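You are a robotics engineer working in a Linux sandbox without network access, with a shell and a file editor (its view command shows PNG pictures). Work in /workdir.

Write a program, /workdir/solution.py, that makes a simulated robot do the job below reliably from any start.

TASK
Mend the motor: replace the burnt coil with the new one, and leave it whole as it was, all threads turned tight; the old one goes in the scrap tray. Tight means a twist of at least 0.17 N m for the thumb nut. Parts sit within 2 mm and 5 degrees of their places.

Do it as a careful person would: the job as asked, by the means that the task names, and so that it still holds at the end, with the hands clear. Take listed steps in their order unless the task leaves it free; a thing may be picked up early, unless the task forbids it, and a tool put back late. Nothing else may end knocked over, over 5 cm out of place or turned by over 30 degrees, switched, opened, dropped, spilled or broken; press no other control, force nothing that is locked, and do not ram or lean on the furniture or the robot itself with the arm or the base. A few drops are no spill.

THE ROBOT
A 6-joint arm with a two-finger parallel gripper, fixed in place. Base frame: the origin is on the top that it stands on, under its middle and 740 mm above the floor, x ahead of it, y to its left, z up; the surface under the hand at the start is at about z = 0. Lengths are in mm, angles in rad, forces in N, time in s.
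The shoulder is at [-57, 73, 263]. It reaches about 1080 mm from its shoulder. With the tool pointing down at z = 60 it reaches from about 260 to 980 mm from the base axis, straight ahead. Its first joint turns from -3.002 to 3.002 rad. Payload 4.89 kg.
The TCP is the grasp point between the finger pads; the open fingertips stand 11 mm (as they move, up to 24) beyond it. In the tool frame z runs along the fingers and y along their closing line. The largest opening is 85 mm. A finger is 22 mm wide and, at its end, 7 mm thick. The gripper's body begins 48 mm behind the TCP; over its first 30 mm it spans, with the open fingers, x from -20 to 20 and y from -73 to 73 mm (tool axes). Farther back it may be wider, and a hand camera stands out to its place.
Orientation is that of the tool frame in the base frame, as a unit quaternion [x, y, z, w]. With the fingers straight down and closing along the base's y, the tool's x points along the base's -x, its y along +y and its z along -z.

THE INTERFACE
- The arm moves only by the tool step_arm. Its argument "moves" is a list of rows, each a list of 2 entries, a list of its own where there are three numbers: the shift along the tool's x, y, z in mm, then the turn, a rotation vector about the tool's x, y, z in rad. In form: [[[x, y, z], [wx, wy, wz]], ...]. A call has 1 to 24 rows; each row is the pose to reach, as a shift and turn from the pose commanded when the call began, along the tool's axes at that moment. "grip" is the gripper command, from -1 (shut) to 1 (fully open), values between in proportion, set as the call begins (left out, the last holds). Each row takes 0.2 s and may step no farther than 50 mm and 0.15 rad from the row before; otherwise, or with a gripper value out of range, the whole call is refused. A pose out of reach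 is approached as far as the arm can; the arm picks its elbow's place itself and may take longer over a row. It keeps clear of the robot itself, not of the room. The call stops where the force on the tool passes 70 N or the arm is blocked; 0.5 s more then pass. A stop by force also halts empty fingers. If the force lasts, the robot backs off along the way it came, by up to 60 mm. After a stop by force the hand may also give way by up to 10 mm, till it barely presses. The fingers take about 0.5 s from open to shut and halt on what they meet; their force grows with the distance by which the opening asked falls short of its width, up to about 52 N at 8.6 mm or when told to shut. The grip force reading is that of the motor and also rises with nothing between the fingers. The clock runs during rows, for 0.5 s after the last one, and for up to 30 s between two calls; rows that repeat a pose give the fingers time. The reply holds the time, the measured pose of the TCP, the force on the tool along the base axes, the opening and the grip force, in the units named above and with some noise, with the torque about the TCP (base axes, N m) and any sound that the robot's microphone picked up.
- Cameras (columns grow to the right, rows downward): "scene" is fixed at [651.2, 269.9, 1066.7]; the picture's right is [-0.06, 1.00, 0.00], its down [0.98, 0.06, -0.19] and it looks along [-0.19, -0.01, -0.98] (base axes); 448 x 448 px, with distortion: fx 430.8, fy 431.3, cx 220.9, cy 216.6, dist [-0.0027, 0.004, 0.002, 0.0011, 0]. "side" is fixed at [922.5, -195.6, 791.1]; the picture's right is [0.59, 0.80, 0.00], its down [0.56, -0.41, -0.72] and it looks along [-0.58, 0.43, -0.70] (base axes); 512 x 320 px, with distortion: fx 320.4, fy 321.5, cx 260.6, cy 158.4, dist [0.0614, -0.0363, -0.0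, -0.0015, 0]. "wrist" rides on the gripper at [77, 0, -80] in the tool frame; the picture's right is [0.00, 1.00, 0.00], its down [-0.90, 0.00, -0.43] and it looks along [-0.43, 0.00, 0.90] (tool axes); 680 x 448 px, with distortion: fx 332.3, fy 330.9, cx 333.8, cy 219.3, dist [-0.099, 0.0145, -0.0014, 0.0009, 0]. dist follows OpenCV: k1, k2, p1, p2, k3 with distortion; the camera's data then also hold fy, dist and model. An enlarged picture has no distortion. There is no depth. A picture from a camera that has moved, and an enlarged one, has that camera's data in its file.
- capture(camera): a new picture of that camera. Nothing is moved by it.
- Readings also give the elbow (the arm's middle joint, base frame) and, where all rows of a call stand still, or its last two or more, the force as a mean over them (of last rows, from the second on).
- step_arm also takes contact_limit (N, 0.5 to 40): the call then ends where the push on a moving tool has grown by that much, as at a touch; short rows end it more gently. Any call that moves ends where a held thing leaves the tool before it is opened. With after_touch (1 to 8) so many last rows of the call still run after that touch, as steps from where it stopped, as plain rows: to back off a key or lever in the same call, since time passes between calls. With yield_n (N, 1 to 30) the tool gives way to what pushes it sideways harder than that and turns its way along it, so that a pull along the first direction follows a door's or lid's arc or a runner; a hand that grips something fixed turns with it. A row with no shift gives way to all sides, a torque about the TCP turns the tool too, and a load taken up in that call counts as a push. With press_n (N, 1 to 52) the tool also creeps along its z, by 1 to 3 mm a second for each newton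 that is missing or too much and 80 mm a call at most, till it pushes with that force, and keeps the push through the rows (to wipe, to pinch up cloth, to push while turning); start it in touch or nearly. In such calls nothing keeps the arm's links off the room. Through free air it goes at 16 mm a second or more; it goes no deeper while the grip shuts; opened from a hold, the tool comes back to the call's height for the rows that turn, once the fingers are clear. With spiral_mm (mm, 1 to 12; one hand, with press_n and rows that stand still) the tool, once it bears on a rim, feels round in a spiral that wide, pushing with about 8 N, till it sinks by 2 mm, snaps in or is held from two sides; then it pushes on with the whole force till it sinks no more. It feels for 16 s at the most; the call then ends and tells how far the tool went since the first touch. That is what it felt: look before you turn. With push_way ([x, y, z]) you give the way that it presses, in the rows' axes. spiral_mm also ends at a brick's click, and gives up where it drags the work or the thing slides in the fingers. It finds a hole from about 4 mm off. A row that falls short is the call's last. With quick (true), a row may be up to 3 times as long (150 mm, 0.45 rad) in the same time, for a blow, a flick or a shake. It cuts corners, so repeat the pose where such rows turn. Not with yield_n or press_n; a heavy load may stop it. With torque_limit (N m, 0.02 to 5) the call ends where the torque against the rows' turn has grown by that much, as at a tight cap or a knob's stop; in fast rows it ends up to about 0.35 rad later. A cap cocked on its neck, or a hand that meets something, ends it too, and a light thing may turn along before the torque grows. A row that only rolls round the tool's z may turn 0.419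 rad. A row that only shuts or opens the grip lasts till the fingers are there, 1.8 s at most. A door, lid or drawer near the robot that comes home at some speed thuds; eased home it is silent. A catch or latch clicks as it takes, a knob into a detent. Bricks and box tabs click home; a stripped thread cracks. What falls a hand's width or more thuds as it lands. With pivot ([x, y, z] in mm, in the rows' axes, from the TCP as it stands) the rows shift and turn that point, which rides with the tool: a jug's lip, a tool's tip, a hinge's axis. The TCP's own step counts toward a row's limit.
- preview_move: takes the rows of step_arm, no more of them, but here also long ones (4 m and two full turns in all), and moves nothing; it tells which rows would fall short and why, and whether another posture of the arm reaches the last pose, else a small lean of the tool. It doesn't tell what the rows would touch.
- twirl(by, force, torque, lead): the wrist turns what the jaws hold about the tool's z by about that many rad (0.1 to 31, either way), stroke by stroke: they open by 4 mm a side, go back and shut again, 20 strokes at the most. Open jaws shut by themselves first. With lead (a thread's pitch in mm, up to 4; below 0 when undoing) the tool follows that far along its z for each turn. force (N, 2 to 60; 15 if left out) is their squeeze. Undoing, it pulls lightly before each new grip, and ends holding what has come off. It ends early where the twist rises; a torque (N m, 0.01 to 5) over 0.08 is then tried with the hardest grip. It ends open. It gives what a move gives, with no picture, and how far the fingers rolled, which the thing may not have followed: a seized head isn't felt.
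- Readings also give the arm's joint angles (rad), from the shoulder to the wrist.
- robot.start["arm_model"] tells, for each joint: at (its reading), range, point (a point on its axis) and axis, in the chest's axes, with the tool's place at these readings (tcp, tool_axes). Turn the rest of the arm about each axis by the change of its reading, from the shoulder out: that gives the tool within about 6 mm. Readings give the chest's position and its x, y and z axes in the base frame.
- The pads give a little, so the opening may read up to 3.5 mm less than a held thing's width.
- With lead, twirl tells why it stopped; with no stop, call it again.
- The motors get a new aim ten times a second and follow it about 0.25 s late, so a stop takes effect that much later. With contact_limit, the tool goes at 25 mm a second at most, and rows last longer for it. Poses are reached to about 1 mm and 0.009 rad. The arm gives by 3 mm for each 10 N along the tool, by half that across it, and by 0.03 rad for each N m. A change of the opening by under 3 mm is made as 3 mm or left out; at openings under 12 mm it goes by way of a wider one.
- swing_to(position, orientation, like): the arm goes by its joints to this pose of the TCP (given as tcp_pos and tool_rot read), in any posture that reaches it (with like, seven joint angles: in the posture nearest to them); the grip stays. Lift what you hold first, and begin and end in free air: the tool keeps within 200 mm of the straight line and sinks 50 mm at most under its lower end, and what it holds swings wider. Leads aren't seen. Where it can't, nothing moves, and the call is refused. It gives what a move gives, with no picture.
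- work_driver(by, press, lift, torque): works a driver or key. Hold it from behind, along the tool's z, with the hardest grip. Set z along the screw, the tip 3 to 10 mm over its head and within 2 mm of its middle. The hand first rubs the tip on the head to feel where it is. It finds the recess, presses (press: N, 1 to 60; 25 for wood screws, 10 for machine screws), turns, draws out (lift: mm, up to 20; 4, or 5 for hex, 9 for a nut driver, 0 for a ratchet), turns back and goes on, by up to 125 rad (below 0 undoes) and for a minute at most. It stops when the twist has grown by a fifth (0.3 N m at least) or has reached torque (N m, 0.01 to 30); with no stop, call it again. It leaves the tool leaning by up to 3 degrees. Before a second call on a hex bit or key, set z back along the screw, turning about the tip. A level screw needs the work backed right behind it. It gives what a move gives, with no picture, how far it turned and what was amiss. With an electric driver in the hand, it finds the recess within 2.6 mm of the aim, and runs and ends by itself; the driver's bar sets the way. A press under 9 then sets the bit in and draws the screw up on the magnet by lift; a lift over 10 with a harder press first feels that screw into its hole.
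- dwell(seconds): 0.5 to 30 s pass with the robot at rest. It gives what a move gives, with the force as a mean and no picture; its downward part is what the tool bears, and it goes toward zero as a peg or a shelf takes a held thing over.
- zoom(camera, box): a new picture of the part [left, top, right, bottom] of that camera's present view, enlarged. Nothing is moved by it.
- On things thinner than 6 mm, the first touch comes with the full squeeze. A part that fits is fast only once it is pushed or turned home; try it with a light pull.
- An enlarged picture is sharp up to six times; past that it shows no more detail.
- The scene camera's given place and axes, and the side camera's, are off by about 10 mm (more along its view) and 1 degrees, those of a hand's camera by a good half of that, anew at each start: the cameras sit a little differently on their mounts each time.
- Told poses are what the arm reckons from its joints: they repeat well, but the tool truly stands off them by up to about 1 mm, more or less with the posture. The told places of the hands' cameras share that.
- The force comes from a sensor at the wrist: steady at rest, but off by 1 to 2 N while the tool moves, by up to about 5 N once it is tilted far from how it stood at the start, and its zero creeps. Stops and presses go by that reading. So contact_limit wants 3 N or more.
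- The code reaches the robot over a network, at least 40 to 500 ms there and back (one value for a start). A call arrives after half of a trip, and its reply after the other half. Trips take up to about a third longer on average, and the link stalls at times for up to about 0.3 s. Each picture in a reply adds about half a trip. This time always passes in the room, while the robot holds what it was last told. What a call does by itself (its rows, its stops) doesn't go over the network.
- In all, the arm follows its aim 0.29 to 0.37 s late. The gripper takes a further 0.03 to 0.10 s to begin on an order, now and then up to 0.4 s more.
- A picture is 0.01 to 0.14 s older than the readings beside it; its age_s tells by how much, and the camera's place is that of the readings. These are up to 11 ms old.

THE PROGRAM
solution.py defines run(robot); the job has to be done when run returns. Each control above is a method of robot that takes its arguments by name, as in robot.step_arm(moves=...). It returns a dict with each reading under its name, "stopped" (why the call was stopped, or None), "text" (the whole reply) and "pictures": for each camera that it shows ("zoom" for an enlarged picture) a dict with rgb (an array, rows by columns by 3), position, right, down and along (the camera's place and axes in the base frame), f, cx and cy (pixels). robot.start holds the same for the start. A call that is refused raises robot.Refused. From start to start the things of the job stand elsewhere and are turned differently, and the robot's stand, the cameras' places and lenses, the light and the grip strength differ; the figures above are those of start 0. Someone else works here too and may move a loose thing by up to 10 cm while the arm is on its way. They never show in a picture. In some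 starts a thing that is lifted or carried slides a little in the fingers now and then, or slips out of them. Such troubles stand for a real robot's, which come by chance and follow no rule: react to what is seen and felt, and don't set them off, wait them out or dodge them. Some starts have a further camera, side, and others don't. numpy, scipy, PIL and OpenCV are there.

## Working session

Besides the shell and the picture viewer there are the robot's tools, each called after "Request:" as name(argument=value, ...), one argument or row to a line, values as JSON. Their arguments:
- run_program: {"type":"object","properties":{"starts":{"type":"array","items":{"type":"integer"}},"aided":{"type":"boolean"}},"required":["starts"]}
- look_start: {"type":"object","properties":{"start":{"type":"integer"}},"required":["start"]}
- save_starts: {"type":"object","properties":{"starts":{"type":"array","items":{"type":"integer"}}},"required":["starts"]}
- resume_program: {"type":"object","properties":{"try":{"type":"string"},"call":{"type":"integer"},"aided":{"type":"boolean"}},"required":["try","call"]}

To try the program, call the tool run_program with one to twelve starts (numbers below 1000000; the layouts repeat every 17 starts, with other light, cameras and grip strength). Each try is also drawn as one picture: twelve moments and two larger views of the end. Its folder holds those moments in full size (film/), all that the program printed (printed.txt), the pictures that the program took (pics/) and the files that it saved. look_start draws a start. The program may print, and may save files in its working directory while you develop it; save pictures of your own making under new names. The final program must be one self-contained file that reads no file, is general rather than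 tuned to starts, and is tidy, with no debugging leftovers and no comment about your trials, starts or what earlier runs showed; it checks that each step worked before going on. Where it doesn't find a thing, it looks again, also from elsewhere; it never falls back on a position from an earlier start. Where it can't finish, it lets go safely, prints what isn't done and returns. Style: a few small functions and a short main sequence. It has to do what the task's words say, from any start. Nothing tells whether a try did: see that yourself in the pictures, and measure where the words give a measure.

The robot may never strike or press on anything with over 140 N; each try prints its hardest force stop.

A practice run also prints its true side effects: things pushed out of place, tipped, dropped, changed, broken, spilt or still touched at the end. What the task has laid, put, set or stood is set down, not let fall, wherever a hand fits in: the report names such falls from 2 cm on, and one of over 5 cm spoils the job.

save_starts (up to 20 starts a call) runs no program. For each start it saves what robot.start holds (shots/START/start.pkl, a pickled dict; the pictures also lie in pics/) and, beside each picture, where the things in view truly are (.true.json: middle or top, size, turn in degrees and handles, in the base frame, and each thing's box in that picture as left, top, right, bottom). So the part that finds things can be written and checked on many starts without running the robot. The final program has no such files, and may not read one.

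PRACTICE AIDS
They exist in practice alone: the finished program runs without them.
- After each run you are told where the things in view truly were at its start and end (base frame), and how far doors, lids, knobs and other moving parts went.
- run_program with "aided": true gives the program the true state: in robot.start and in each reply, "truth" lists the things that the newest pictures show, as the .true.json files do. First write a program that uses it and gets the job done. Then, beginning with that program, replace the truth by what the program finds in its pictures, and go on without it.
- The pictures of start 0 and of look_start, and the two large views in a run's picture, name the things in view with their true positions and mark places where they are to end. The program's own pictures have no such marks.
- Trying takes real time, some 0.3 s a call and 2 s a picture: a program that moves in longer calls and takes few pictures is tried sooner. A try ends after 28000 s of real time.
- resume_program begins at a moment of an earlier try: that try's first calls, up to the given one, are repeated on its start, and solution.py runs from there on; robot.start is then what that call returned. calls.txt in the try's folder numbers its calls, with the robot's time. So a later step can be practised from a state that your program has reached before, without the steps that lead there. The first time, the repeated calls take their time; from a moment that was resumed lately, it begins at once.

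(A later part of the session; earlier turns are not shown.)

Request:
run_program(
  starts=[0,1,3,10,12],
  aided=true,
)

```text
start 0: the program ran to its end; ended at 1753 s after 1220 calls; force stops 0; side effects: none; picture: runs/050_start0/film.png
truly, at the start (base frame, mm): new coil middle [461.0, 218.0, 20.0], turned 20.0 degrees; motor cover middle [300.0, 200.0, 81.0], turned 0.0 degrees; thumb nut middle [254.0, 200.0, 93.0], turned 0.0 degrees; thumb nut middle [346.0, 200.0, 93.0], turned 0.0 degrees; fan propeller middle [299.0, 214.0, 134.0], turned 0.0 degrees; burnt coil middle [300.0, 200.0, 58.0], turned 0.0 degrees; motor scrap top [699.0, 188.0, 4.0], turned -34.0 degrees; fan motor leaflet middle [252.0, 496.0, 133.0], turned -10.0 degrees
truly, at the end (base frame, mm): motor rotor middle [300.0, 200.0, 86.0], turned 0.0 degrees; new coil middle [461.0, 218.0, 20.0], turned 20.0 degrees; motor cover middle [300.0, 200.0, 80.0], turned 0.0 degrees; thumb nut middle [254.0, 200.0, 93.0], turned -29.0 degrees; thumb nut middle [346.0, 200.0, 93.0], turned 28.0 degrees; fan propeller middle [384.0, 30.0, 18.0], turned 0.0 degrees; burnt coil middle [300.0, 200.0, 58.0], turned 0.0 degrees; motor scrap top [699.0, 188.0, 4.0], turned -34.0 degrees; rotor stand middle [490.0, 310.0, 8.0], turned 0.0 degrees; fan motor leaflet middle [252.0, 496.0, 133.0], turned -10.0 degrees; pivot block middle [160.0, -120.0, 15.0], turned -14.0 degrees
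51.9 peak 0.26 6 -20 -24 -24 -20 -19 -16 -12 -8 -6 -4 -2 -1 -2 -2 -1 2 
        coil [461.0, 218.0, 20.0]:20.0/0 cover [300.0, 200.0, 81.0]:0.0/0 b nut [254.0, 200.0, 93.0]:45.0/0 b nut [346.0, 200.0, 93.0]:0.0/0
both loose  coil [461.0, 218.0, 20.0]:20.0/0 cover [300.0, 200.0, 81.0]:0.0/0 b nut [254.0, 200.0, 94.0]:-21.0/0 b nut [346.0, 200.0, 94.0]:-73.0/0
run down  coil [461.0, 218.0, 20.0]:20.0/0 cover [300.0, 200.0, 81.0]:0.0/0 b nut [254.0, 200.0, 93.0]:19.0/0 b nut [346.0, 200.0, 94.0]:-73.0/0
run down  coil [461.0, 218.0, 20.0]:20.0/0 cover [300.0, 200.0, 81.0]:1.0/0 b nut [254.0, 200.0, 93.0]:67.0/0 b nut [346.0, 200.0, 93.0]:20.0/0
eased  coil [461.0, 218.0, 20.0]:20.0/0 cover [300.0, 200.0, 81.0]:1.0/0 b nut [254.0, 200.0, 93.0]:67.0/0 b nut [346.0, 200.0, 93.0]:66.0/0
CURVE 254.0 1.1 gf 52.1 peak 0.09 0 2 2 2 1 3 3 3 2 0 1 3 1 3 2 6 2 5 6 1 -0 1 1 
        coil [461.0, 218.0, 20.0]:20.0/0 cover [300.0, 200.0, 81.0]:1.0/0 b nut [254.0, 200.0, 93.0]:4.0/0 b nut [346.0, 200.0, 93.0]:66.0/0
CURVE 346.0 1.1 gf 51.8 peak 0.18 0 1 2 2 2 2 2 1 2 0 0 2 1 -1 3 5 9 9 14 15 
        coil [461.0, 218.0, 20.0]:20.0/0 cover [300.0, 200.0, 81.0]:1.0/0 b nut [254.0, 200.0, 93.0]:2.0/0 b nut [346.0, 200.0, 93.0]:13.0/0
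CURVE 254.0 1.5 gf 52.1 peak 0.55 -2 19 42 45' 50' 28' 30' 24' 16' 10' 4' 6' -1' -4' -28' -24 10 23 47 32' 30' 23' 21' 9' 6' 6' 2' 2' -12' -22' -28 
        coil [461.0, 218.0, 20.0]:20.0/0 cover [300.0, 200.0, 81.0]:1.0/0 b nut [254.0, 200.0, 93.0]:1.0/0 b nut [346.0, 200.0, 93.0]:13.0/0
CURVE 346.0 1.5 gf 52.2 peak 0.62 -5 15 18 21 19 21 50 43' 35' 30' 27' 18' 10' 9' 3' 0' -5' -16' -23' -24 12 6 6 5 5 3 4 2 1 7 5 
        coil [461.0, 218.0, 20.0]:20.0/0 cover [300.0, 200.0, 80.0]:0.0/0 b nut [254.0, 200.0, 93.0]:1.0/0 b nut [346.0, 200.0, 93.0]:-27.0/0
CURVE 254.0 0.6 gf 51.4 peak 0.19 2 1 2 6 5 9 12 14 10 14 12 15 
        coil [461.0, 218.0, 20.0]:20.0/0 cover [300.0, 200.0, 80.0]:0.0/0 b nut [254.0, 200.0, 93.0]:-30.0/0 b nut [346.0, 200.0, 93.0]:-27.0/0
CURVE 346.0 0.6 gf 52.1 peak 0.22 -2 3 10 8 14 9 12 12 12 13 12 14 
        coil [461.0, 218.0, 20.0]:20.0/0 cover [300.0, 200.0, 80.0]:0.0/0 b nut [254.0, 200.0, 93.0]:-30.0/0 b nut [346.0, 200.0, 93.0]:-57.0/0
CURVE 346.0 -1.5 gf 51.6 peak 0.24 2 -5 -6 4 5 -16 -6 1 -10 5 -4 -9 -8 -6 1 -4 -2 -4 -9 1 -0 1 -2 -1 0 1 -6 -3 -2 -2 2 
        coil [461.0, 218.0, 20.0]:20.0/0 cover [300.0, 200.0, 80.0]:0.0/0 b nut [254.0, 200.0, 93.0]:-29.0/0 b nut [346.0, 200.0, 93.0]:28.0/0
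The motor is mended.

start 1: the program ran to its end; ended at 1771 s after 1122 calls; force stops 0; side effects: none; picture: runs/050_start1/film.png
truly, at the start (base frame, mm): new coil middle [619.0, 125.0, 20.0], turned -139.0 degrees; motor cover middle [400.0, 200.0, 81.0], turned 0.0 degrees; thumb nut middle [354.0, 200.0, 93.0], turned 0.0 degrees; thumb nut middle [446.0, 200.0, 93.0], turned 0.0 degrees; fan propeller middle [399.0, 214.0, 134.0], turned 0.0 degrees; burnt coil middle [400.0, 200.0, 58.0], turned 0.0 degrees; motor scrap top [782.0, 161.0, 4.0], turned 13.0 degrees; pivot block middle [260.0, -120.0, 15.0], turned -14.0 degrees
truly, at the end (base frame, mm): motor rotor middle [400.0, 200.0, 86.0], turned 0.0 degrees; new coil middle [619.0, 125.0, 20.0], turned -139.0 degrees; motor cover middle [400.0, 200.0, 81.0], turned 0.0 degrees; thumb nut middle [354.0, 200.0, 93.0], turned -36.0 degrees; thumb nut middle [446.0, 200.0, 93.0], turned 41.0 degrees; fan propeller middle [419.0, 30.0, 18.0], turned 0.0 degrees; motor scrap top [782.0, 161.0, 4.0], turned 13.0 degrees; rotor stand middle [590.0, 310.0, 8.0], turned 0.0 degrees; fan motor leaflet middle [473.0, 495.0, 133.0], turned 0.0 degrees; pivot block middle [260.0, -120.0, 15.0], turned -14.0 degrees; scrap tray middle [782.0, 161.0, 13.0], turned 13.0 degrees
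l [619.0, 125.0, 20.0]:-139.0/0 cover [400.0, 200.0, 81.0]:0.0/0 b nut [354.0, 200.0, 93.0]:0.0/0 b nut [446.0, 200.0, 93.0]:0.0/0
fitted  coil [619.0, 125.0, 20.0]:-139.0/0 cover [400.0, 200.0, 81.0]:0.0/0 b nut [354.0, 200.0, 93.0]:-173.0/0 b nut [446.0, 200.0, 93.0]:-169.0/0
run down  coil [619.0, 125.0, 20.0]:-139.0/0 cover [400.0, 200.0, 81.0]:0.0/0 b nut [354.0, 200.0, 93.0]:-16.0/0 b nut [446.0, 200.0, 93.0]:-169.0/0
run down  coil [619.0, 125.0, 20.0]:-139.0/0 cover [400.0, 200.0, 81.0]:0.0/0 b nut [354.0, 200.0, 93.0]:25.0/0 b nut [446.0, 200.0, 93.0]:-22.0/0
eased  coil [619.0, 125.0, 20.0]:-139.0/0 cover [400.0, 200.0, 81.0]:0.0/0 b nut [354.0, 200.0, 93.0]:25.0/0 b nut [446.0, 200.0, 93.0]:24.0/0
CURVE 354.0 1.1 gf 49.8 peak 0.19 1 1 2 2 2 2 0 2 1 0 1 1 4 6 9 9 10 17 
        coil [619.0, 125.0, 20.0]:-139.0/0 cover [400.0, 200.0, 81.0]:0.0/0 b nut [354.0, 200.0, 93.0]:-23.0/0 b nut [446.0, 200.0, 93.0]:24.0/0
CURVE 446.0 1.1 gf 50.0 peak 0.19 1 2 2 2 3 1 2 2 2 2 3 2 4 2 4 6 9 11 14 8 15 
        coil [619.0, 125.0, 20.0]:-139.0/0 cover [400.0, 200.0, 81.0]:0.0/0 b nut [354.0, 200.0, 93.0]:-23.0/0 b nut [446.0, 200.0, 93.0]:-33.0/0
CURVE 354.0 1.5 gf 49.9 peak 0.67 -1 17 16 23 20 24 43 41' 41' 35' 26' 22' 16' 13' 6' 5' -2' -10' -17' -24 7 36 54 47' 45' 32' 27' 20' 17' 12' 8' 
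        coil [619.0, 125.0, 20.0]:-139.0/0 cover [400.0, 200.0, 81.0]:0.0/0 b nut [354.0, 200.0, 93.0]:-36.0/0 b nut [446.0, 200.0, 93.0]:-33.0/0
CURVE 446.0 1.5 gf 49.6 peak 0.64 -1 16 24 21 23 42 53 52' 42' 36' 29' 23' 21' 12' 4' 2' -0' -13' -24 -11 22 49 55 48' 42' 35' 30' 23' 19' 12' 13' 
        coil [619.0, 125.0, 20.0]:-139.0/0 cover [400.0, 200.0, 81.0]:0.0/0 b nut [354.0, 200.0, 93.0]:-36.0/0 b nut [446.0, 200.0, 93.0]:-45.0/0
CURVE 354.0 0.6 gf 49.9 peak 0.51 -0 40 45 37' 34' 29' 19' 19' 18' 10' 11' 4' 
        coil [619.0, 125.0, 20.0]:-139.0/0 cover [400.0, 200.0, 81.0]:0.0/0 b nut [354.0, 200.0, 93.0]:-36.0/0 b nut [446.0, 200.0, 93.0]:-45.0/0
CURVE 446.0 0.6 gf 50.0 peak 0.63 -0 47 55 45' 42' 36' 29' 22' 21' 9' 7' 1' 
        coil [619.0, 125.0, 20.0]:-139.0/0 cover [400.0, 200.0, 81.0]:0.0/0 b nut [354.0, 200.0, 93.0]:-36.0/0 b nut [446.0, 200.0, 93.0]:-45.0/0
CURVE 446.0 -1.5 gf 49.4 peak 0.28 -1 -25 -13 -24 -18 -17 -17 -12 -11 -7 -6 -4 -4 -3 -3 -4 -2 -2 -4 -4 -5 -4 -5 -5 -4 -4 -4 -4 -4 -5 -5 
        coil [619.0, 125.0, 20.0]:-139.0/0 cover [400.0, 200.0, 81.0]:0.0/0 b nut [354.0, 200.0, 93.0]:-36.0/0 b nut [446.0, 200.0, 93.0]:41.0/0
The motor is mended.

start 3: the program ran to its end; ended at 1704 s after 1168 calls; force stops 0; side effects: none; picture: runs/050_start3/film.png
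truly, at the start (base frame, mm): new coil middle [528.0, 122.0, 20.0], turned -177.0 degrees; motor cover middle [350.0, 200.0, 81.0], turned 0.0 degrees; thumb nut middle [304.0, 200.0, 93.0], turned 0.0 degrees; thumb nut middle [396.0, 200.0, 93.0], turned 0.0 degrees; fan propeller middle [349.0, 214.0, 134.0], turned 0.0 degrees; burnt coil middle [350.0, 200.0, 58.0], turned 0.0 degrees; motor scrap top [701.0, 248.0, 4.0], turned -13.0 degrees; fan motor leaflet middle [350.0, 522.0, 133.0], turned -8.0 degrees; rotor stand middle [540.0, 310.0, 8.0], turned 0.0 degrees
truly, at the end (base frame, mm): motor rotor middle [350.0, 200.0, 86.0], turned 0.0 degrees; new coil middle [528.0, 122.0, 20.0], turned -177.0 degrees; motor cover middle [350.0, 200.0, 81.0], turned 0.0 degrees; thumb nut middle [304.0, 200.0, 93.0], turned -37.0 degrees; thumb nut middle [396.0, 200.0, 93.0], turned 41.0 degrees; fan propeller middle [384.0, 30.0, 18.0], turned 0.0 degrees; burnt coil middle [350.0, 200.0, 58.0], turned 0.0 degrees; motor scrap top [701.0, 248.0, 4.0], turned -13.0 degrees; rotor stand middle [540.0, 310.0, 8.0], turned 0.0 degrees; fan motor leaflet middle [350.0, 522.0, 133.0], turned -8.0 degrees; pivot block middle [210.0, -120.0, 15.0], turned -14.0 degrees; scrap tray middle [701.0, 248.0, 13.0], turned -13.0 degrees
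[350.0, 200.0, 81.0]:0.0/0 b nut [304.0, 200.0, 93.0]:0.0/0 b nut [396.0, 200.0, 93.0]:0.0/0
Trouble: the cover is not where it was.
fitted  coil [528.0, 122.0, 20.0]:-177.0/0 cover [350.0, 200.0, 81.0]:0.0/0 b nut [304.0, 200.0, 93.0]:-170.0/0 b nut [396.0, 200.0, 93.0]:-169.0/0
run down  coil [528.0, 122.0, 20.0]:-177.0/0 cover [350.0, 200.0, 81.0]:-1.0/0 b nut [304.0, 200.0, 93.0]:-16.0/0 b nut [396.0, 200.0, 93.0]:-169.0/0
run down  coil [528.0, 122.0, 20.0]:-177.0/0 cover [350.0, 200.0, 81.0]:0.0/0 b nut [304.0, 200.0, 93.0]:25.0/0 b nut [396.0, 200.0, 93.0]:-26.0/0
eased  coil [528.0, 122.0, 20.0]:-177.0/0 cover [350.0, 200.0, 81.0]:0.0/0 b nut [304.0, 200.0, 93.0]:25.0/0 b nut [396.0, 200.0, 93.0]:21.0/0
CURVE 304.0 1.1 gf 48.6 peak 0.18 0 2 4 3 3 4 1 2 2 5 6 3 3 6 2 8 10 16 
        coil [528.0, 122.0, 20.0]:-177.0/0 cover [350.0, 200.0, 81.0]:0.0/0 b nut [304.0, 200.0, 93.0]:-23.0/0 b nut [396.0, 200.0, 93.0]:21.0/0
CURVE 396.0 1.1 gf 49.0 peak 0.16 -0 1 2 4 3 2 3 3 2 2 4 6 2 3 2 8 5 16 
        coil [528.0, 122.0, 20.0]:-177.0/0 cover [350.0, 200.0, 81.0]:0.0/0 b nut [304.0, 200.0, 93.0]:-23.0/0 b nut [396.0, 200.0, 93.0]:-27.0/0
CURVE 304.0 1.5 gf 48.9 peak 0.68 -2 13 15 19 21 26 33 57' 51' 48' 43' 22' 32' 24' 7' 9' 7' -2' -4' -23' -1 19 46' 58' 49' 44' 39' 37' 30' 17' 9' 
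        coil [528.0, 122.0, 20.0]:-177.0/0 cover [350.0, 200.0, 81.0]:0.0/0 b nut [304.0, 200.0, 93.0]:-37.0/0 b nut [396.0, 200.0, 93.0]:-27.0/0
CURVE 396.0 1.5 gf 49.3 peak 0.67 7 13 13 21 19 22 20 33 58' 47' 41' 37' 24' 23' 18' 14' 12' 6' -3' -6' -21' -6 23 52' 58' 46' 42' 37' 32' 27' 24' 
        coil [528.0, 122.0, 20.0]:-177.0/0 cover [350.0, 200.0, 81.0]:0.0/0 b nut [304.0, 200.0, 93.0]:-37.0/0 b nut [396.0, 200.0, 93.0]:-45.0/0
CURVE 304.0 0.6 gf 48.5 peak 0.68 -0 34 52' 42' 37' 42' 24' 29' 16' 10' 13' 4' 
        coil [528.0, 122.0, 20.0]:-177.0/0 cover [350.0, 200.0, 81.0]:0.0/0 b nut [304.0, 200.0, 93.0]:-37.0/0 b nut [396.0, 200.0, 93.0]:-45.0/0
CURVE 396.0 0.6 gf 49.0 peak 0.65 -1 40 55' 46' 44' 36' 27' 27' 21' 15' 12' 5' 
        coil [528.0, 122.0, 20.0]:-177.0/0 cover [350.0, 200.0, 81.0]:-1.0/0 b nut [304.0, 200.0, 93.0]:-37.0/0 b nut [396.0, 200.0, 93.0]:-45.0/0
CURVE 396.0 -1.5 gf 48.7 peak 0.35 1 -21 -26 -27 -21 -20 -18 -16 -12 -7 -6 -5 -3 -4 -4 -4 -4 -6 -5 -1 -3 -4 -3 -4 -4 -5 -5 -3 -4 -4 -5 
        coil [528.0, 122.0, 20.0]:-177.0/0 cover [350.0, 200.0, 81.0]:0.0/0 b nut [304.0, 200.0, 93.0]:-37.0/0 b nut [396.0, 200.0, 93.0]:41.0/0
The motor is mended.

start 10: the program ran to its end; ended at 1311 s after 886 calls; force stops 0; side effects: none; picture: runs/050_start10/film.png
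truly, at the start (base frame, mm): new coil middle [682.0, 119.0, 20.0], turned -68.0 degrees; motor cover middle [500.0, 150.0, 81.0], turned 0.0 degrees; thumb nut middle [454.0, 150.0, 93.0], turned 0.0 degrees; thumb nut middle [546.0, 150.0, 93.0], turned 0.0 degrees; fan propeller middle [499.0, 164.0, 134.0], turned 0.0 degrees; burnt coil middle [500.0, 150.0, 58.0], turned 0.0 degrees; motor scrap top [883.0, 229.0, 4.0], turned -18.0 degrees; fan motor leaflet middle [499.0, 453.0, 133.0], turned 8.0 degrees
truly, at the end (base frame, mm): motor rotor middle [500.0, 150.0, 86.0], turned 0.0 degrees; new coil middle [682.0, 119.0, 20.0], turned -68.0 degrees; motor cover middle [500.0, 150.0, 81.0], turned 0.0 degrees; thumb nut middle [454.0, 150.0, 93.0], turned -115.0 degrees; thumb nut middle [546.0, 150.0, 93.0], turned 40.0 degrees; fan propeller middle [529.0, -21.0, 18.0], turned 0.0 degrees; burnt coil middle [500.0, 150.0, 58.0], turned 0.0 degrees; motor scrap top [883.0, 229.0, 4.0], turned -18.0 degrees; rotor stand middle [690.0, 260.0, 8.0], turned 0.0 degrees; fan motor leaflet middle [499.0, 453.0, 133.0], turned 8.0 degrees; pivot block middle [360.0, -170.0, 15.0], turned -14.0 degrees; scrap tray middle [883.0, 229.0, 13.0], turned -18.0 degrees
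ue: [0.13, 0.25, 0.04]
width: 22.1
gripper_force: 59.1
joint angles: [0.037, 0.286, 0.0, 2.241, 2.529, 1.571, 0.037]
elbow: [178.9, 11.1, 670.9]
joints allow a turn about the tool's z of: [2.967, -2.967]
chest position: [-0.1, 0.0, 263.2]
chest axes: [[1.0, 0.0, 0.0007], [0.0, 1.0, 0.0002], [-0.0007, -0.0002, 1.0]]
Trouble: the arm was stopped on its way.
fitted  coil [682.0, 119.0, 20.0]:-68.0/0 cover [500.0, 150.0, 81.0]:0.0/0 b nut [454.0, 150.0, 93.0]:116.0/0 b nut [546.0, 150.0, 94.0]:-140.0/0
run down  coil [682.0, 119.0, 20.0]:-68.0/0 cover [500.0, 150.0, 81.0]:0.0/0 b nut [454.0, 150.0, 93.0]:-95.0/0 b nut [546.0, 150.0, 94.0]:-140.0/0
run down  coil [682.0, 119.0, 20.0]:-68.0/0 cover [500.0, 150.0, 81.0]:0.0/0 b nut [454.0, 150.0, 93.0]:-49.0/0 b nut [546.0, 150.0, 93.0]:-41.0/0
eased  coil [682.0, 119.0, 20.0]:-68.0/0 cover [500.0, 150.0, 81.0]:0.0/0 b nut [454.0, 150.0, 93.0]:-49.0/0 b nut [546.0, 150.0, 93.0]:4.0/0
CURVE 454.0 1.1 gf 58.6 peak 0.17 -2 0 0 0 -0 0 1 0 3 0 3 2 0 2 2 7 6 10 13 16 
        coil [682.0, 119.0, 20.0]:-68.0/0 cover [500.0, 150.0, 81.0]:0.0/0 b nut [454.0, 150.0, 93.0]:-103.0/0 b nut [546.0, 150.0, 93.0]:4.0/0
CURVE 546.0 1.1 gf 58.8 peak 0.23 2 0 2 -0 2 -0 2 2 2 8 10 12 10 14 20 
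        coil [682.0, 119.0, 20.0]:-68.0/0 cover [500.0, 150.0, 81.0]:0.0/0 b nut [454.0, 150.0, 93.0]:-103.0/0 b nut [546.0, 150.0, 93.0]:-35.0/0
CURVE 454.0 1.5 gf 58.8 peak 0.71 -3 17 20 22 26 46 62 
        coil [682.0, 119.0, 20.0]:-68.0/0 cover [500.0, 150.0, 81.0]:0.0/0 b nut [454.0, 150.0, 93.0]:-115.0/0 b nut [546.0, 150.0, 93.0]:-35.0/0
CURVE 546.0 1.5 gf 58.7 peak 0.74 3 21 24 25 26 50 70 
        coil [682.0, 119.0, 20.0]:-68.0/0 cover [500.0, 150.0, 81.0]:0.0/0 b nut [454.0, 150.0, 93.0]:-115.0/0 b nut [546.0, 150.0, 93.0]:-46.0/0
CURVE 454.0 0.6 gf 58.8 peak 0.70 -0 55 68 
        coil [682.0, 119.0, 20.0]:-68.0/0 cover [500.0, 150.0, 81.0]:0.0/0 b nut [454.0, 150.0, 93.0]:-115.0/0 b nut [546.0, 150.0, 93.0]:-46.0/0
CURVE 546.0 0.6 gf 58.7 peak 0.69 2 52 60 51' 43' 33' 23' 22' 20' 10' 7' -3' 
        coil [682.0, 119.0, 20.0]:-68.0/0 cover [500.0, 150.0, 81.0]:0.0/0 b nut [454.0, 150.0, 93.0]:-115.0/0 b nut [546.0, 150.0, 93.0]:-46.0/0
CURVE 546.0 -1.5 gf 58.6 peak 0.27 4 -24 -25 -25 -23 -19 -16 -11 -7 -5 -4 -1 -1 -2 -2 -2 -1 -1 -1 -2 -4 -1 2 -2 -1 -1 -1 -2 -2 -2 -1 
        coil [682.0, 119.0, 20.0]:-68.0/0 cover [500.0, 150.0, 81.0]:0.0/0 b nut [454.0, 150.0, 93.0]:-115.0/0 b nut [546.0, 150.0, 93.0]:40.0/0
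The motor is mended.

start 12: the program ran to its end; ended at 1999 s after 1263 calls; force stops 0; side effects: none; picture: runs/050_start12/film.png
truly, at the start (base frame, mm): new coil middle [625.0, 271.0, 20.0], turned 59.0 degrees; motor cover middle [450.0, 250.0, 81.0], turned 0.0 degrees; thumb nut middle [404.0, 250.0, 93.0], turned 0.0 degrees; thumb nut middle [496.0, 250.0, 93.0], turned 0.0 degrees; fan propeller middle [449.0, 264.0, 134.0], turned 0.0 degrees; burnt coil middle [450.0, 250.0, 58.0], turned 0.0 degrees; motor scrap top [833.0, 241.0, 4.0], turned 37.0 degrees
truly, at the end (base frame, mm): motor rotor middle [450.0, 250.0, 86.0], turned 0.0 degrees; new coil middle [450.0, 250.0, 58.0], turned 59.0 degrees; motor cover middle [450.0, 250.0, 81.0], turned -1.0 degrees; thumb nut middle [404.0, 250.0, 93.0], turned -180.0 degrees; thumb nut middle [496.0, 250.0, 93.0], turned -11.0 degrees; fan propeller middle [469.0, 79.0, 18.0], turned 0.0 degrees; burnt coil middle [833.0, 241.0, 24.0], turned 0.0 degrees; motor scrap top [833.0, 241.0, 4.0], turned 37.0 degrees; rotor stand middle [640.0, 360.0, 8.0], turned 0.0 degrees; fan motor leaflet middle [564.0, 566.0, 133.0], turned 6.0 degrees; pivot block middle [310.0, -70.0, 15.0], turned -14.0 degrees; scrap tray middle [833.0, 241.0, 13.0], turned 37.0 degrees
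st axes: [[1.0, 0.0, 0.0006], [0.0, 1.0, 0.0003], [-0.0006, -0.0003, 1.0]]
Trouble: the arm was stopped on its way.
fitted  coil [449.0, 250.0, 58.0]:60.0/0 cover [450.0, 250.0, 81.0]:0.0/0 b nut [404.0, 250.0, 93.0]:127.0/0 b nut [496.0, 250.0, 93.0]:-176.0/0
run down  coil [449.0, 250.0, 58.0]:60.0/0 cover [450.0, 250.0, 81.0]:0.0/0 b nut [404.0, 250.0, 93.0]:-125.0/0 b nut [496.0, 250.0, 93.0]:-176.0/0
run down  coil [449.0, 250.0, 58.0]:60.0/0 cover [450.0, 250.0, 81.0]:0.0/0 b nut [404.0, 250.0, 93.0]:-79.0/0 b nut [496.0, 250.0, 93.0]:-32.0/0
eased  coil [449.0, 250.0, 58.0]:60.0/0 cover [450.0, 250.0, 81.0]:0.0/0 b nut [404.0, 250.0, 93.0]:-79.0/0 b nut [496.0, 250.0, 93.0]:14.0/0
CURVE 405.0 1.1 gf 44.6 peak 0.07 -1 0 -0 2 1 1 1 0 0 1 1 2 1 2 2 3 4 -3 -2 2 4 -1 1 
        coil [450.0, 250.0, 58.0]:59.0/0 cover [450.0, 250.0, 81.0]:-1.0/0 b nut [404.0, 250.0, 93.0]:-142.0/0 b nut [496.0, 250.0, 93.0]:14.0/0
CURVE 497.0 1.1 gf 44.7 peak 0.16 1 3 3 3 -3 4 -1 -4 -2 0 -0 5 1 4 -0 4 8 8 9 10 12 11 10 
        coil [450.0, 250.0, 58.0]:59.0/0 cover [450.0, 250.0, 81.0]:-1.0/0 b nut [404.0, 250.0, 93.0]:-141.0/0 b nut [496.0, 250.0, 93.0]:-48.0/0
CURVE 405.0 1.5 gf 44.7 peak 0.41 0 12 10 13 13 20 18 23 28 12 35 25 28 23' 20' 15' 19' 8' 11' 12' -4' 2' -8' -18' -14' -26 -12 13 24 29 25' 
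        coil [450.0, 250.0, 58.0]:59.0/0 cover [450.0, 250.0, 81.0]:-1.0/0 b nut [404.0, 250.0, 93.0]:-175.0/0 b nut [496.0, 250.0, 93.0]:-48.0/0
CURVE 497.0 1.5 gf 44.4 peak 0.43 5 12 28 16 16 12 16 18 15 29 26 25 28 22 32 29 36 25' 26' 20' 23' 16' 7' 11' 5' -1' -10' -11' -15' -22 -10 
        coil [450.0, 250.0, 58.0]:59.0/0 cover [450.0, 250.0, 81.0]:-1.0/0 b nut [404.0, 250.0, 93.0]:-175.0/0 b nut [496.0, 250.0, 93.0]:-91.0/0
CURVE 405.0 0.6 gf 44.5 peak 0.38 -2 26 31 26' 26' 24' 16' 18' 11' 10' 1' 2' 
        coil [450.0, 250.0, 58.0]:59.0/0 cover [450.0, 250.0, 81.0]:-1.0/0 b nut [404.0, 250.0, 93.0]:180.0/0 b nut [496.0, 250.0, 93.0]:-90.0/0
CURVE 497.0 0.6 gf 45.4 peak 0.35 1 26 32 31 24' 24' 21' 16' 14' 13' 5' 3' 
        coil [450.0, 250.0, 58.0]:59.0/0 cover [450.0, 250.0, 81.0]:-1.0/0 b nut [404.0, 250.0, 93.0]:180.0/0 b nut [496.0, 250.0, 93.0]:-97.0/0
CURVE 497.0 -1.5 gf 44.9 peak 0.38 -10 -18 -26 -24 -12 -13 -20 -18 -17 -10 -18 -14 -12 -13 -12 -11 -10 -12 -9 -11 -8 -9 -8 -6 -8 -6 -6 -5 -7 -2 -0 
        coil [450.0, 250.0, 58.0]:59.0/0 cover [450.0, 250.0, 81.0]:-1.0/0 b nut [404.0, 250.0, 93.0]:-180.0/0 b nut [496.0, 250.0, 93.0]:-11.0/0
The motor is mended.
```

```bash
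cd /workdir && for s in 0 1 3 10 12; do echo "== $s"; grep -E "heard|STEP|PRINT" runs/050_start$s/log.txt | cut -c1-260 | grep -v '^ *$' | head -40; done
```

```text
== 0
   0.0 #0 STEP locate_motor
  14.3 #7 STEP remove propeller
  28.8 #13    step 7 {} [300.8, 200.6, 189.7] j6 0.255 F [0.2, 0.5, -0.8] Tz -0.01 w 33.6  ['heard: pop']
  42.2 #20 STEP measure_motor
  60.3 #30 STEP _experiment
  66.6 #34 PRINT kind 1 before  coil [461.0, 218.0, 20.0]:20.0/0 cover [300.0, 200.0, 81.0]:0.0/0 b nut [254.0, 200.0, 93.0]:0.0/0 b nut [346.0, 200.0, 93.0]:0.0/0
  83.8 #45 PRINT  coil [461.0, 218.0, 20.0]:20.0/0 cover [300.0, 200.0, 81.0]:0.0/0 b nut [254.0, 200.0, 93.0]:29.0/0 b nut [346.0, 200.0, 93.0]:0.0/0
 280.3 #190 PRINT CURVE 254.0 1.3 gf 51.4 peak 0.57 0 5 8 10 8 10 18 20 21 23 22 33 50 36' 32' 25' 21' 15' 11' 6' 4' 1' -8' -16' -31 -1 16 
 408.6 #285 PRINT CURVE 254.0 -0.8 gf 51.9 peak 0.26 6 -20 -24 -24 -20 -19 -16 -12 -8 -6 -4 -2 -1 -2 -2 -1 2 
 455.7 #311 PRINT both loose  coil [461.0, 218.0, 20.0]:20.0/0 cover [300.0, 200.0, 81.0]:0.0/0 b nut [254.0, 200.0, 94.0]:-21.0/0 b nut [346.0, 200.0, 94.0]:-73.0/0
 506.3 #321 PRINT run down  coil [461.0, 218.0, 20.0]:20.0/0 cover [300.0, 200.0, 81.0]:0.0/0 b nut [254.0, 200.0, 93.0]:19.0/0 b nut [346.0, 200.0, 94.0]:-73.0/0
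 560.5 #338 PRINT run down  coil [461.0, 218.0, 20.0]:20.0/0 cover [300.0, 200.0, 81.0]:1.0/0 b nut [254.0, 200.0, 93.0]:67.0/0 b nut [346.0, 200.0, 93.0]:20.0/0
 577.7 #349 PRINT eased  coil [461.0, 218.0, 20.0]:20.0/0 cover [300.0, 200.0, 81.0]:1.0/0 b nut [254.0, 200.0, 93.0]:67.0/0 b nut [346.0, 200.0, 93.0]:66.0/0
 746.0 #474 PRINT CURVE 254.0 1.1 gf 52.1 peak 0.09 0 2 2 2 1 3 3 3 2 0 1 3 1 3 2 6 2 5 6 1 -0 1 1 
 894.0 #584 PRINT CURVE 346.0 1.1 gf 51.8 peak 0.18 0 1 2 2 2 2 2 1 2 0 0 2 1 -1 3 5 9 9 14 15 
1116.8 #749 PRINT CURVE 254.0 1.5 gf 52.1 peak 0.55 -2 19 42 45' 50' 28' 30' 24' 16' 10' 4' 6' -1' -4' -28' -24 10 23 47 32' 30' 23' 21' 9' 6' 6' 2' 2' -12' -22' -28 
1338.7 #914 PRINT CURVE 346.0 1.5 gf 52.2 peak 0.62 -5 15 18 21 19 21 50 43' 35' 30' 27' 18' 10' 9' 3' 0' -5' -16' -23' -24 12 6 6 5 5 3 4 2 1 7 5 
1434.8 #984 PRINT CURVE 254.0 0.6 gf 51.4 peak 0.19 2 1 2 6 5 9 12 14 10 14 12 15 
1529.7 #1054 PRINT CURVE 346.0 0.6 gf 52.1 peak 0.22 -2 3 10 8 14 9 12 12 12 13 12 14 
1752.4 #1219 PRINT CURVE 346.0 -1.5 gf 51.6 peak 0.24 2 -5 -6 4 5 -16 -6 1 -10 5 -4 -9 -8 -6 1 -4 -2 -4 -9 1 -0 1 -2 -1 0 1 -6 -3 -2 -2 2 
1752.4 #1219 PRINT The motor is mended.
== 1
   0.0 #0 STEP locate_motor
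  13.8 #7 STEP remove propeller
  27.9 #13    step 7 {} [400.3, 200.6, 189.9] j6 0.187 F [0.5, 0.0, -0.5] Tz -0.03 w 33.6  ['heard: pop']
  41.3 #20 STEP measure_motor
  59.3 #30 STEP _experiment
  65.7 #34 PRINT kind 2 before  coil [619.0, 125.0, 20.0]:-139.0/0 cover [400.0, 200.0, 81.0]:0.0/0 b nut [354.0, 200.0, 93.0]:0.0/0 b nut [446.0, 200.0, 93.0]:0.0/0
  65.7 #34 STEP remove thumb nut
 171.0 #80 STEP remove thumb nut
 278.2 #126 STEP fit_nut thumb nut
 385.1 #177 STEP fit_nut thumb nut
 497.7 #233 PRINT fitted  coil [619.0, 125.0, 20.0]:-139.0/0 cover [400.0, 200.0, 81.0]:0.0/0 b nut [354.0, 200.0, 93.0]:-173.0/0 b nut [446.0, 200.0, 93.0]:-169.0/0
 538.5 #243 PRINT run down  coil [619.0, 125.0, 20.0]:-139.0/0 cover [400.0, 200.0, 81.0]:0.0/0 b nut [354.0, 200.0, 93.0]:-16.0/0 b nut [446.0, 200.0, 93.0]:-169.0/0
 592.9 #260 PRINT run down  coil [619.0, 125.0, 20.0]:-139.0/0 cover [400.0, 200.0, 81.0]:0.0/0 b nut [354.0, 200.0, 93.0]:25.0/0 b nut [446.0, 200.0, 93.0]:-22.0/0
 609.7 #271 PRINT eased  coil [619.0, 125.0, 20.0]:-139.0/0 cover [400.0, 200.0, 81.0]:0.0/0 b nut [354.0, 200.0, 93.0]:25.0/0 b nut [446.0, 200.0, 93.0]:24.0/0
 745.5 #371 PRINT CURVE 354.0 1.1 gf 49.8 peak 0.19 1 1 2 2 2 2 0 2 1 0 1 1 4 6 9 9 10 17 
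 901.1 #486 PRINT CURVE 446.0 1.1 gf 50.0 peak 0.19 1 2 2 2 3 1 2 2 2 2 3 2 4 2 4 6 9 11 14 8 15 
1126.5 #651 PRINT CURVE 354.0 1.5 gf 49.9 peak 0.67 -1 17 16 23 20 24 43 41' 41' 35' 26' 22' 16' 13' 6' 5' -2' -10' -17' -24 7 36 54 47' 45' 32' 27' 20' 17' 12' 8' 
1351.8 #816 PRINT CURVE 446.0 1.5 gf 49.6 peak 0.64 -1 16 24 21 23 42 53 52' 42' 36' 29' 23' 21' 12' 4' 2' -0' -13' -24 -11 22 49 55 48' 42' 35' 30' 23' 19' 12' 13' 
1450.1 #886 PRINT CURVE 354.0 0.6 gf 49.9 peak 0.51 -0 40 45 37' 34' 29' 19' 19' 18' 10' 11' 4' 
1546.4 #956 PRINT CURVE 446.0 0.6 gf 50.0 peak 0.63 -0 47 55 45' 42' 36' 29' 22' 21' 9' 7' 1' 
1770.6 #1121 PRINT CURVE 446.0 -1.5 gf 49.4 peak 0.28 -1 -25 -13 -24 -18 -17 -17 -12 -11 -7 -6 -4 -4 -3 -3 -4 -2 -2 -4 -4 -5 -4 -5 -5 -4 -4 -4 -4 -4 -5 -5 
1770.6 #1121 PRINT The motor is mended.
== 3
   0.0 #0 STEP locate_motor
  13.1 #7 STEP remove propeller
  26.7 #13    step 7 {} [350.5, 200.4, 189.5] j6 0.215 F [0.0, 0.1, -0.5] Tz 0.0 w 33.6  ['heard: pop']
  39.6 #20 STEP measure_motor
  56.5 #30 STEP _experiment
  62.2 #34 PRINT kind 3 before  coil [528.0, 122.0, 20.0]:-177.0/0 cover [350.0, 200.0, 81.0]:0.0/0 b nut [304.0, 200.0, 93.0]:0.0/0 b nut [396.0, 200.0, 93.0]:0.0/0
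  62.2 #34 STEP remove thumb nut
 161.2 #80 STEP remove thumb nut
 262.5 #126 STEP remove cover
 290.9 #141 STEP refit cover
 303.9 #152 PRINT Trouble: the cover is not where it was.
 379.5 #188 STEP fit_nut thumb nut
 476.5 #238 STEP fit_nut thumb nut
 580.8 #294 PRINT fitted  coil [528.0, 122.0, 20.0]:-177.0/0 cover [350.0, 200.0, 81.0]:0.0/0 b nut [304.0, 200.0, 93.0]:-170.0/0 b nut [396.0, 200.0, 93.0]:-169.0/0
 619.7 #304 PRINT run down  coil [528.0, 122.0, 20.0]:-177.0/0 cover [350.0, 200.0, 81.0]:-1.0/0 b nut [304.0, 200.0, 93.0]:-16.0/0 b nut [396.0, 200.0, 93.0]:-169.0/0
 671.5 #321 PRINT run down  coil [528.0, 122.0, 20.0]:-177.0/0 cover [350.0, 200.0, 81.0]:0.0/0 b nut [304.0, 200.0, 93.0]:25.0/0 b nut [396.0, 200.0, 93.0]:-26.0/0
 686.9 #332 PRINT eased  coil [528.0, 122.0, 20.0]:-177.0/0 cover [350.0, 200.0, 81.0]:0.0/0 b nut [304.0, 200.0, 93.0]:25.0/0 b nut [396.0, 200.0, 93.0]:21.0/0
 808.5 #432 PRINT CURVE 304.0 1.1 gf 48.6 peak 0.18 0 2 4 3 3 4 1 2 2 5 6 3 3 6 2 8 10 16 
 930.0 #532 PRINT CURVE 396.0 1.1 gf 49.0 peak 0.16 -0 1 2 4 3 2 3 3 2 2 4 6 2 3 2 8 5 16 
1129.8 #697 PRINT CURVE 304.0 1.5 gf 48.9 peak 0.68 -2 13 15 19 21 26 33 57' 51' 48' 43' 22' 32' 24' 7' 9' 7' -2' -4' -23' -1 19 46' 58' 49' 44' 39' 37' 30' 17' 9' 
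1330.5 #862 PRINT CURVE 396.0 1.5 gf 49.3 peak 0.67 7 13 13 21 19 22 20 33 58' 47' 41' 37' 24' 23' 18' 14' 12' 6' -3' -6' -21' -6 23 52' 58' 46' 42' 37' 32' 27' 24' 
1416.8 #932 PRINT CURVE 304.0 0.6 gf 48.5 peak 0.68 -0 34 52' 42' 37' 42' 24' 29' 16' 10' 13' 4' 
1504.0 #1002 PRINT CURVE 396.0 0.6 gf 49.0 peak 0.65 -1 40 55' 46' 44' 36' 27' 27' 21' 15' 12' 5' 
1703.6 #1167 PRINT CURVE 396.0 -1.5 gf 48.7 peak 0.35 1 -21 -26 -27 -21 -20 -18 -16 -12 -7 -6 -5 -3 -4 -4 -4 -4 -6 -5 -1 -3 -4 -3 -4 -4 -5 -5 -3 -4 -4 -5 
1703.6 #1167 PRINT The motor is mended.
== 10
   0.0 #0 STEP locate_motor
  12.4 #7 STEP remove propeller
  25.9 #13    step 7 {} [500.0, 150.0, 190.1] j6 0.038 F [0.1, -0.1, -0.8] Tz -0.02 w 33.6  ['heard: pop']
  29.4 #16    step 4 {} [535.6, -35.4, 98.0] j6 -0.36 F [0.3, 0.6, 0.2] Tz -0.03 w 0.0 stopped in row 4: the held thing left the tool; the commanded pose is  ['heard: thud']
  29.4 #16 PRINT Trouble: the propeller slipped out of the fingers.
  62.0 #39 STEP measure_motor
  78.4 #49 STEP _experiment
  82.7 #52 PRINT kind 4 before  coil [682.0, 119.0, 20.0]:-68.0/0 cover [500.0, 150.0, 81.0]:0.0/0 b nut [454.0, 150.0, 93.0]:0.0/0 b nut [546.0, 150.0, 93.0]:0.0/0
  82.7 #52 STEP remove thumb nut
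 180.1 #98 STEP remove thumb nut
 278.4 #144 STEP remove cover
 306.6 #159 STEP refit cover
 361.8 #191 PRINT pressed 111.1 t: 361.8
 363.5 #192 STEP fit_nut thumb nut
 365.4 #193 PRINT Trouble: the arm was stopped on its way.
 463.7 #246 STEP fit_nut thumb nut
 565.7 #302 PRINT fitted  coil [682.0, 119.0, 20.0]:-68.0/0 cover [500.0, 150.0, 81.0]:0.0/0 b nut [454.0, 150.0, 93.0]:116.0/0 b nut [546.0, 150.0, 94.0]:-140.0/0
 602.9 #312 PRINT run down  coil [682.0, 119.0, 20.0]:-68.0/0 cover [500.0, 150.0, 81.0]:0.0/0 b nut [454.0, 150.0, 93.0]:-95.0/0 b nut [546.0, 150.0, 94.0]:-140.0/0
 654.2 #329 PRINT run down  coil [682.0, 119.0, 20.0]:-68.0/0 cover [500.0, 150.0, 81.0]:0.0/0 b nut [454.0, 150.0, 93.0]:-49.0/0 b nut [546.0, 150.0, 93.0]:-41.0/0
 669.9 #340 PRINT eased  coil [682.0, 119.0, 20.0]:-68.0/0 cover [500.0, 150.0, 81.0]:0.0/0 b nut [454.0, 150.0, 93.0]:-49.0/0 b nut [546.0, 150.0, 93.0]:4.0/0
 798.3 #450 PRINT CURVE 454.0 1.1 gf 58.6 peak 0.17 -2 0 0 0 -0 0 1 0 3 0 3 2 0 2 2 7 6 10 13 16 
 898.0 #535 PRINT CURVE 546.0 1.1 gf 58.8 peak 0.23 2 0 2 -0 2 -0 2 2 2 8 10 12 10 14 20 
 951.8 #580 PRINT CURVE 454.0 1.5 gf 58.8 peak 0.71 -3 17 20 22 26 46 62 
1005.7 #625 PRINT CURVE 546.0 1.5 gf 58.7 peak 0.74 3 21 24 25 26 50 70 
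1036.3 #650 PRINT CURVE 454.0 0.6 gf 58.8 peak 0.70 -0 55 68 
1118.3 #720 PRINT CURVE 546.0 0.6 gf 58.7 peak 0.69 2 52 60 51' 43' 33' 23' 22' 20' 10' 7' -3' 
1310.6 #885 PRINT CURVE 546.0 -1.5 gf 58.6 peak 0.27 4 -24 -25 -25 -23 -19 -16 -11 -7 -5 -4 -1 -1 -2 -2 -2 -1 -1 -1 -2 -4 -1 2 -2 -1 -1 -1 -2 -2 -2 -1 
1310.6 #885 PRINT The motor is mended.
== 12
   0.0 #0 STEP locate_motor
  13.7 #7 STEP remove propeller
  28.4 #13    step 7 {} [450.6, 250.0, 190.2] j6 0.276 F [-0.1, 0.1, -1.2] Tz -0.01 w 33.7  ['heard: pop']
  41.6 #20 STEP measure_motor
  59.3 #30 STEP _experiment
  65.6 #34 PRINT kind 5 before  coil [625.0, 271.0, 20.0]:59.0/0 cover [450.0, 250.0, 81.0]:0.0/0 b nut [404.0, 250.0, 93.0]:0.0/0 b nut [496.0, 250.0, 93.0]:0.0/0
  65.6 #34 STEP remove thumb nut
 171.8 #80 STEP remove thumb nut
 276.7 #126 STEP remove cover
 306.6 #141 STEP scrap_old_coil
 358.4 #168 STEP refit new coil
 417.0 #197 STEP refit cover
 475.6 #228 PRINT pressed 110.8 t: 475.6
 477.3 #229 STEP fit_nut thumb nut
 479.4 #230 PRINT Trouble: the arm was stopped on its way.
 585.1 #283 STEP fit_nut thumb nut
 698.1 #339 PRINT fitted  coil [449.0, 250.0, 58.0]:60.0/0 cover [450.0, 250.0, 81.0]:0.0/0 b nut [404.0, 250.0, 93.0]:127.0/0 b nut [496.0, 250.0, 93.0]:-176.0/0
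 739.5 #349 PRINT run down  coil [449.0, 250.0, 58.0]:60.0/0 cover [450.0, 250.0, 81.0]:0.0/0 b nut [404.0, 250.0, 93.0]:-125.0/0 b nut [496.0, 250.0, 93.0]:-176.0/0
 793.7 #366 PRINT run down  coil [449.0, 250.0, 58.0]:60.0/0 cover [450.0, 250.0, 81.0]:0.0/0 b nut [404.0, 250.0, 93.0]:-79.0/0 b nut [496.0, 250.0, 93.0]:-32.0/0
 810.3 #377 PRINT eased  coil [449.0, 250.0, 58.0]:60.0/0 cover [450.0, 250.0, 81.0]:0.0/0 b nut [404.0, 250.0, 93.0]:-79.0/0 b nut [496.0, 250.0, 93.0]:14.0/0
 976.3 #502 PRINT CURVE 405.0 1.1 gf 44.6 peak 0.07 -1 0 -0 2 1 1 1 0 0 1 1 2 1 2 2 3 4 -3 -2 2 4 -1 1 
1141.7 #627 PRINT CURVE 497.0 1.1 gf 44.7 peak 0.16 1 3 3 3 -3 4 -1 -4 -2 0 -0 5 1 4 -0 4 8 8 9 10 12 11 10 
1363.6 #792 PRINT CURVE 405.0 1.5 gf 44.7 peak 0.41 0 12 10 13 13 20 18 23 28 12 35 25 28 23' 20' 15' 19' 8' 11' 12' -4' 2' -8' -18' -14' -26 -12 13 24 29 25' 
1585.0 #957 PRINT CURVE 497.0 1.5 gf 44.4 peak 0.43 5 12 28 16 16 12 16 18 15 29 26 25 28 22 32 29 36 25' 26' 20' 23' 16' 7' 11' 5' -1' -10' -11' -15' -22 -10 
1681.7 #1027 PRINT CURVE 405.0 0.6 gf 44.5 peak 0.38 -2 26 31 26' 26' 24' 16' 18' 11' 10' 1' 2' 
1778.2 #1097 PRINT CURVE 497.0 0.6 gf 45.4 peak 0.35 1 26 32 31 24' 24' 21' 16' 14' 13' 5' 3' 
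1998.5 #1262 PRINT CURVE 497.0 -1.5 gf 44.9 peak 0.38 -10 -18 -26 -24 -12 -13 -20 -18 -17 -10 -18 -14 -12 -13 -12 -11 -10 -12 -9 -11 -8 -9 -8 -6 -8 -6 -6 -5 -7 -2 -0 
1998.5 #1262 PRINT The motor is mended.
```

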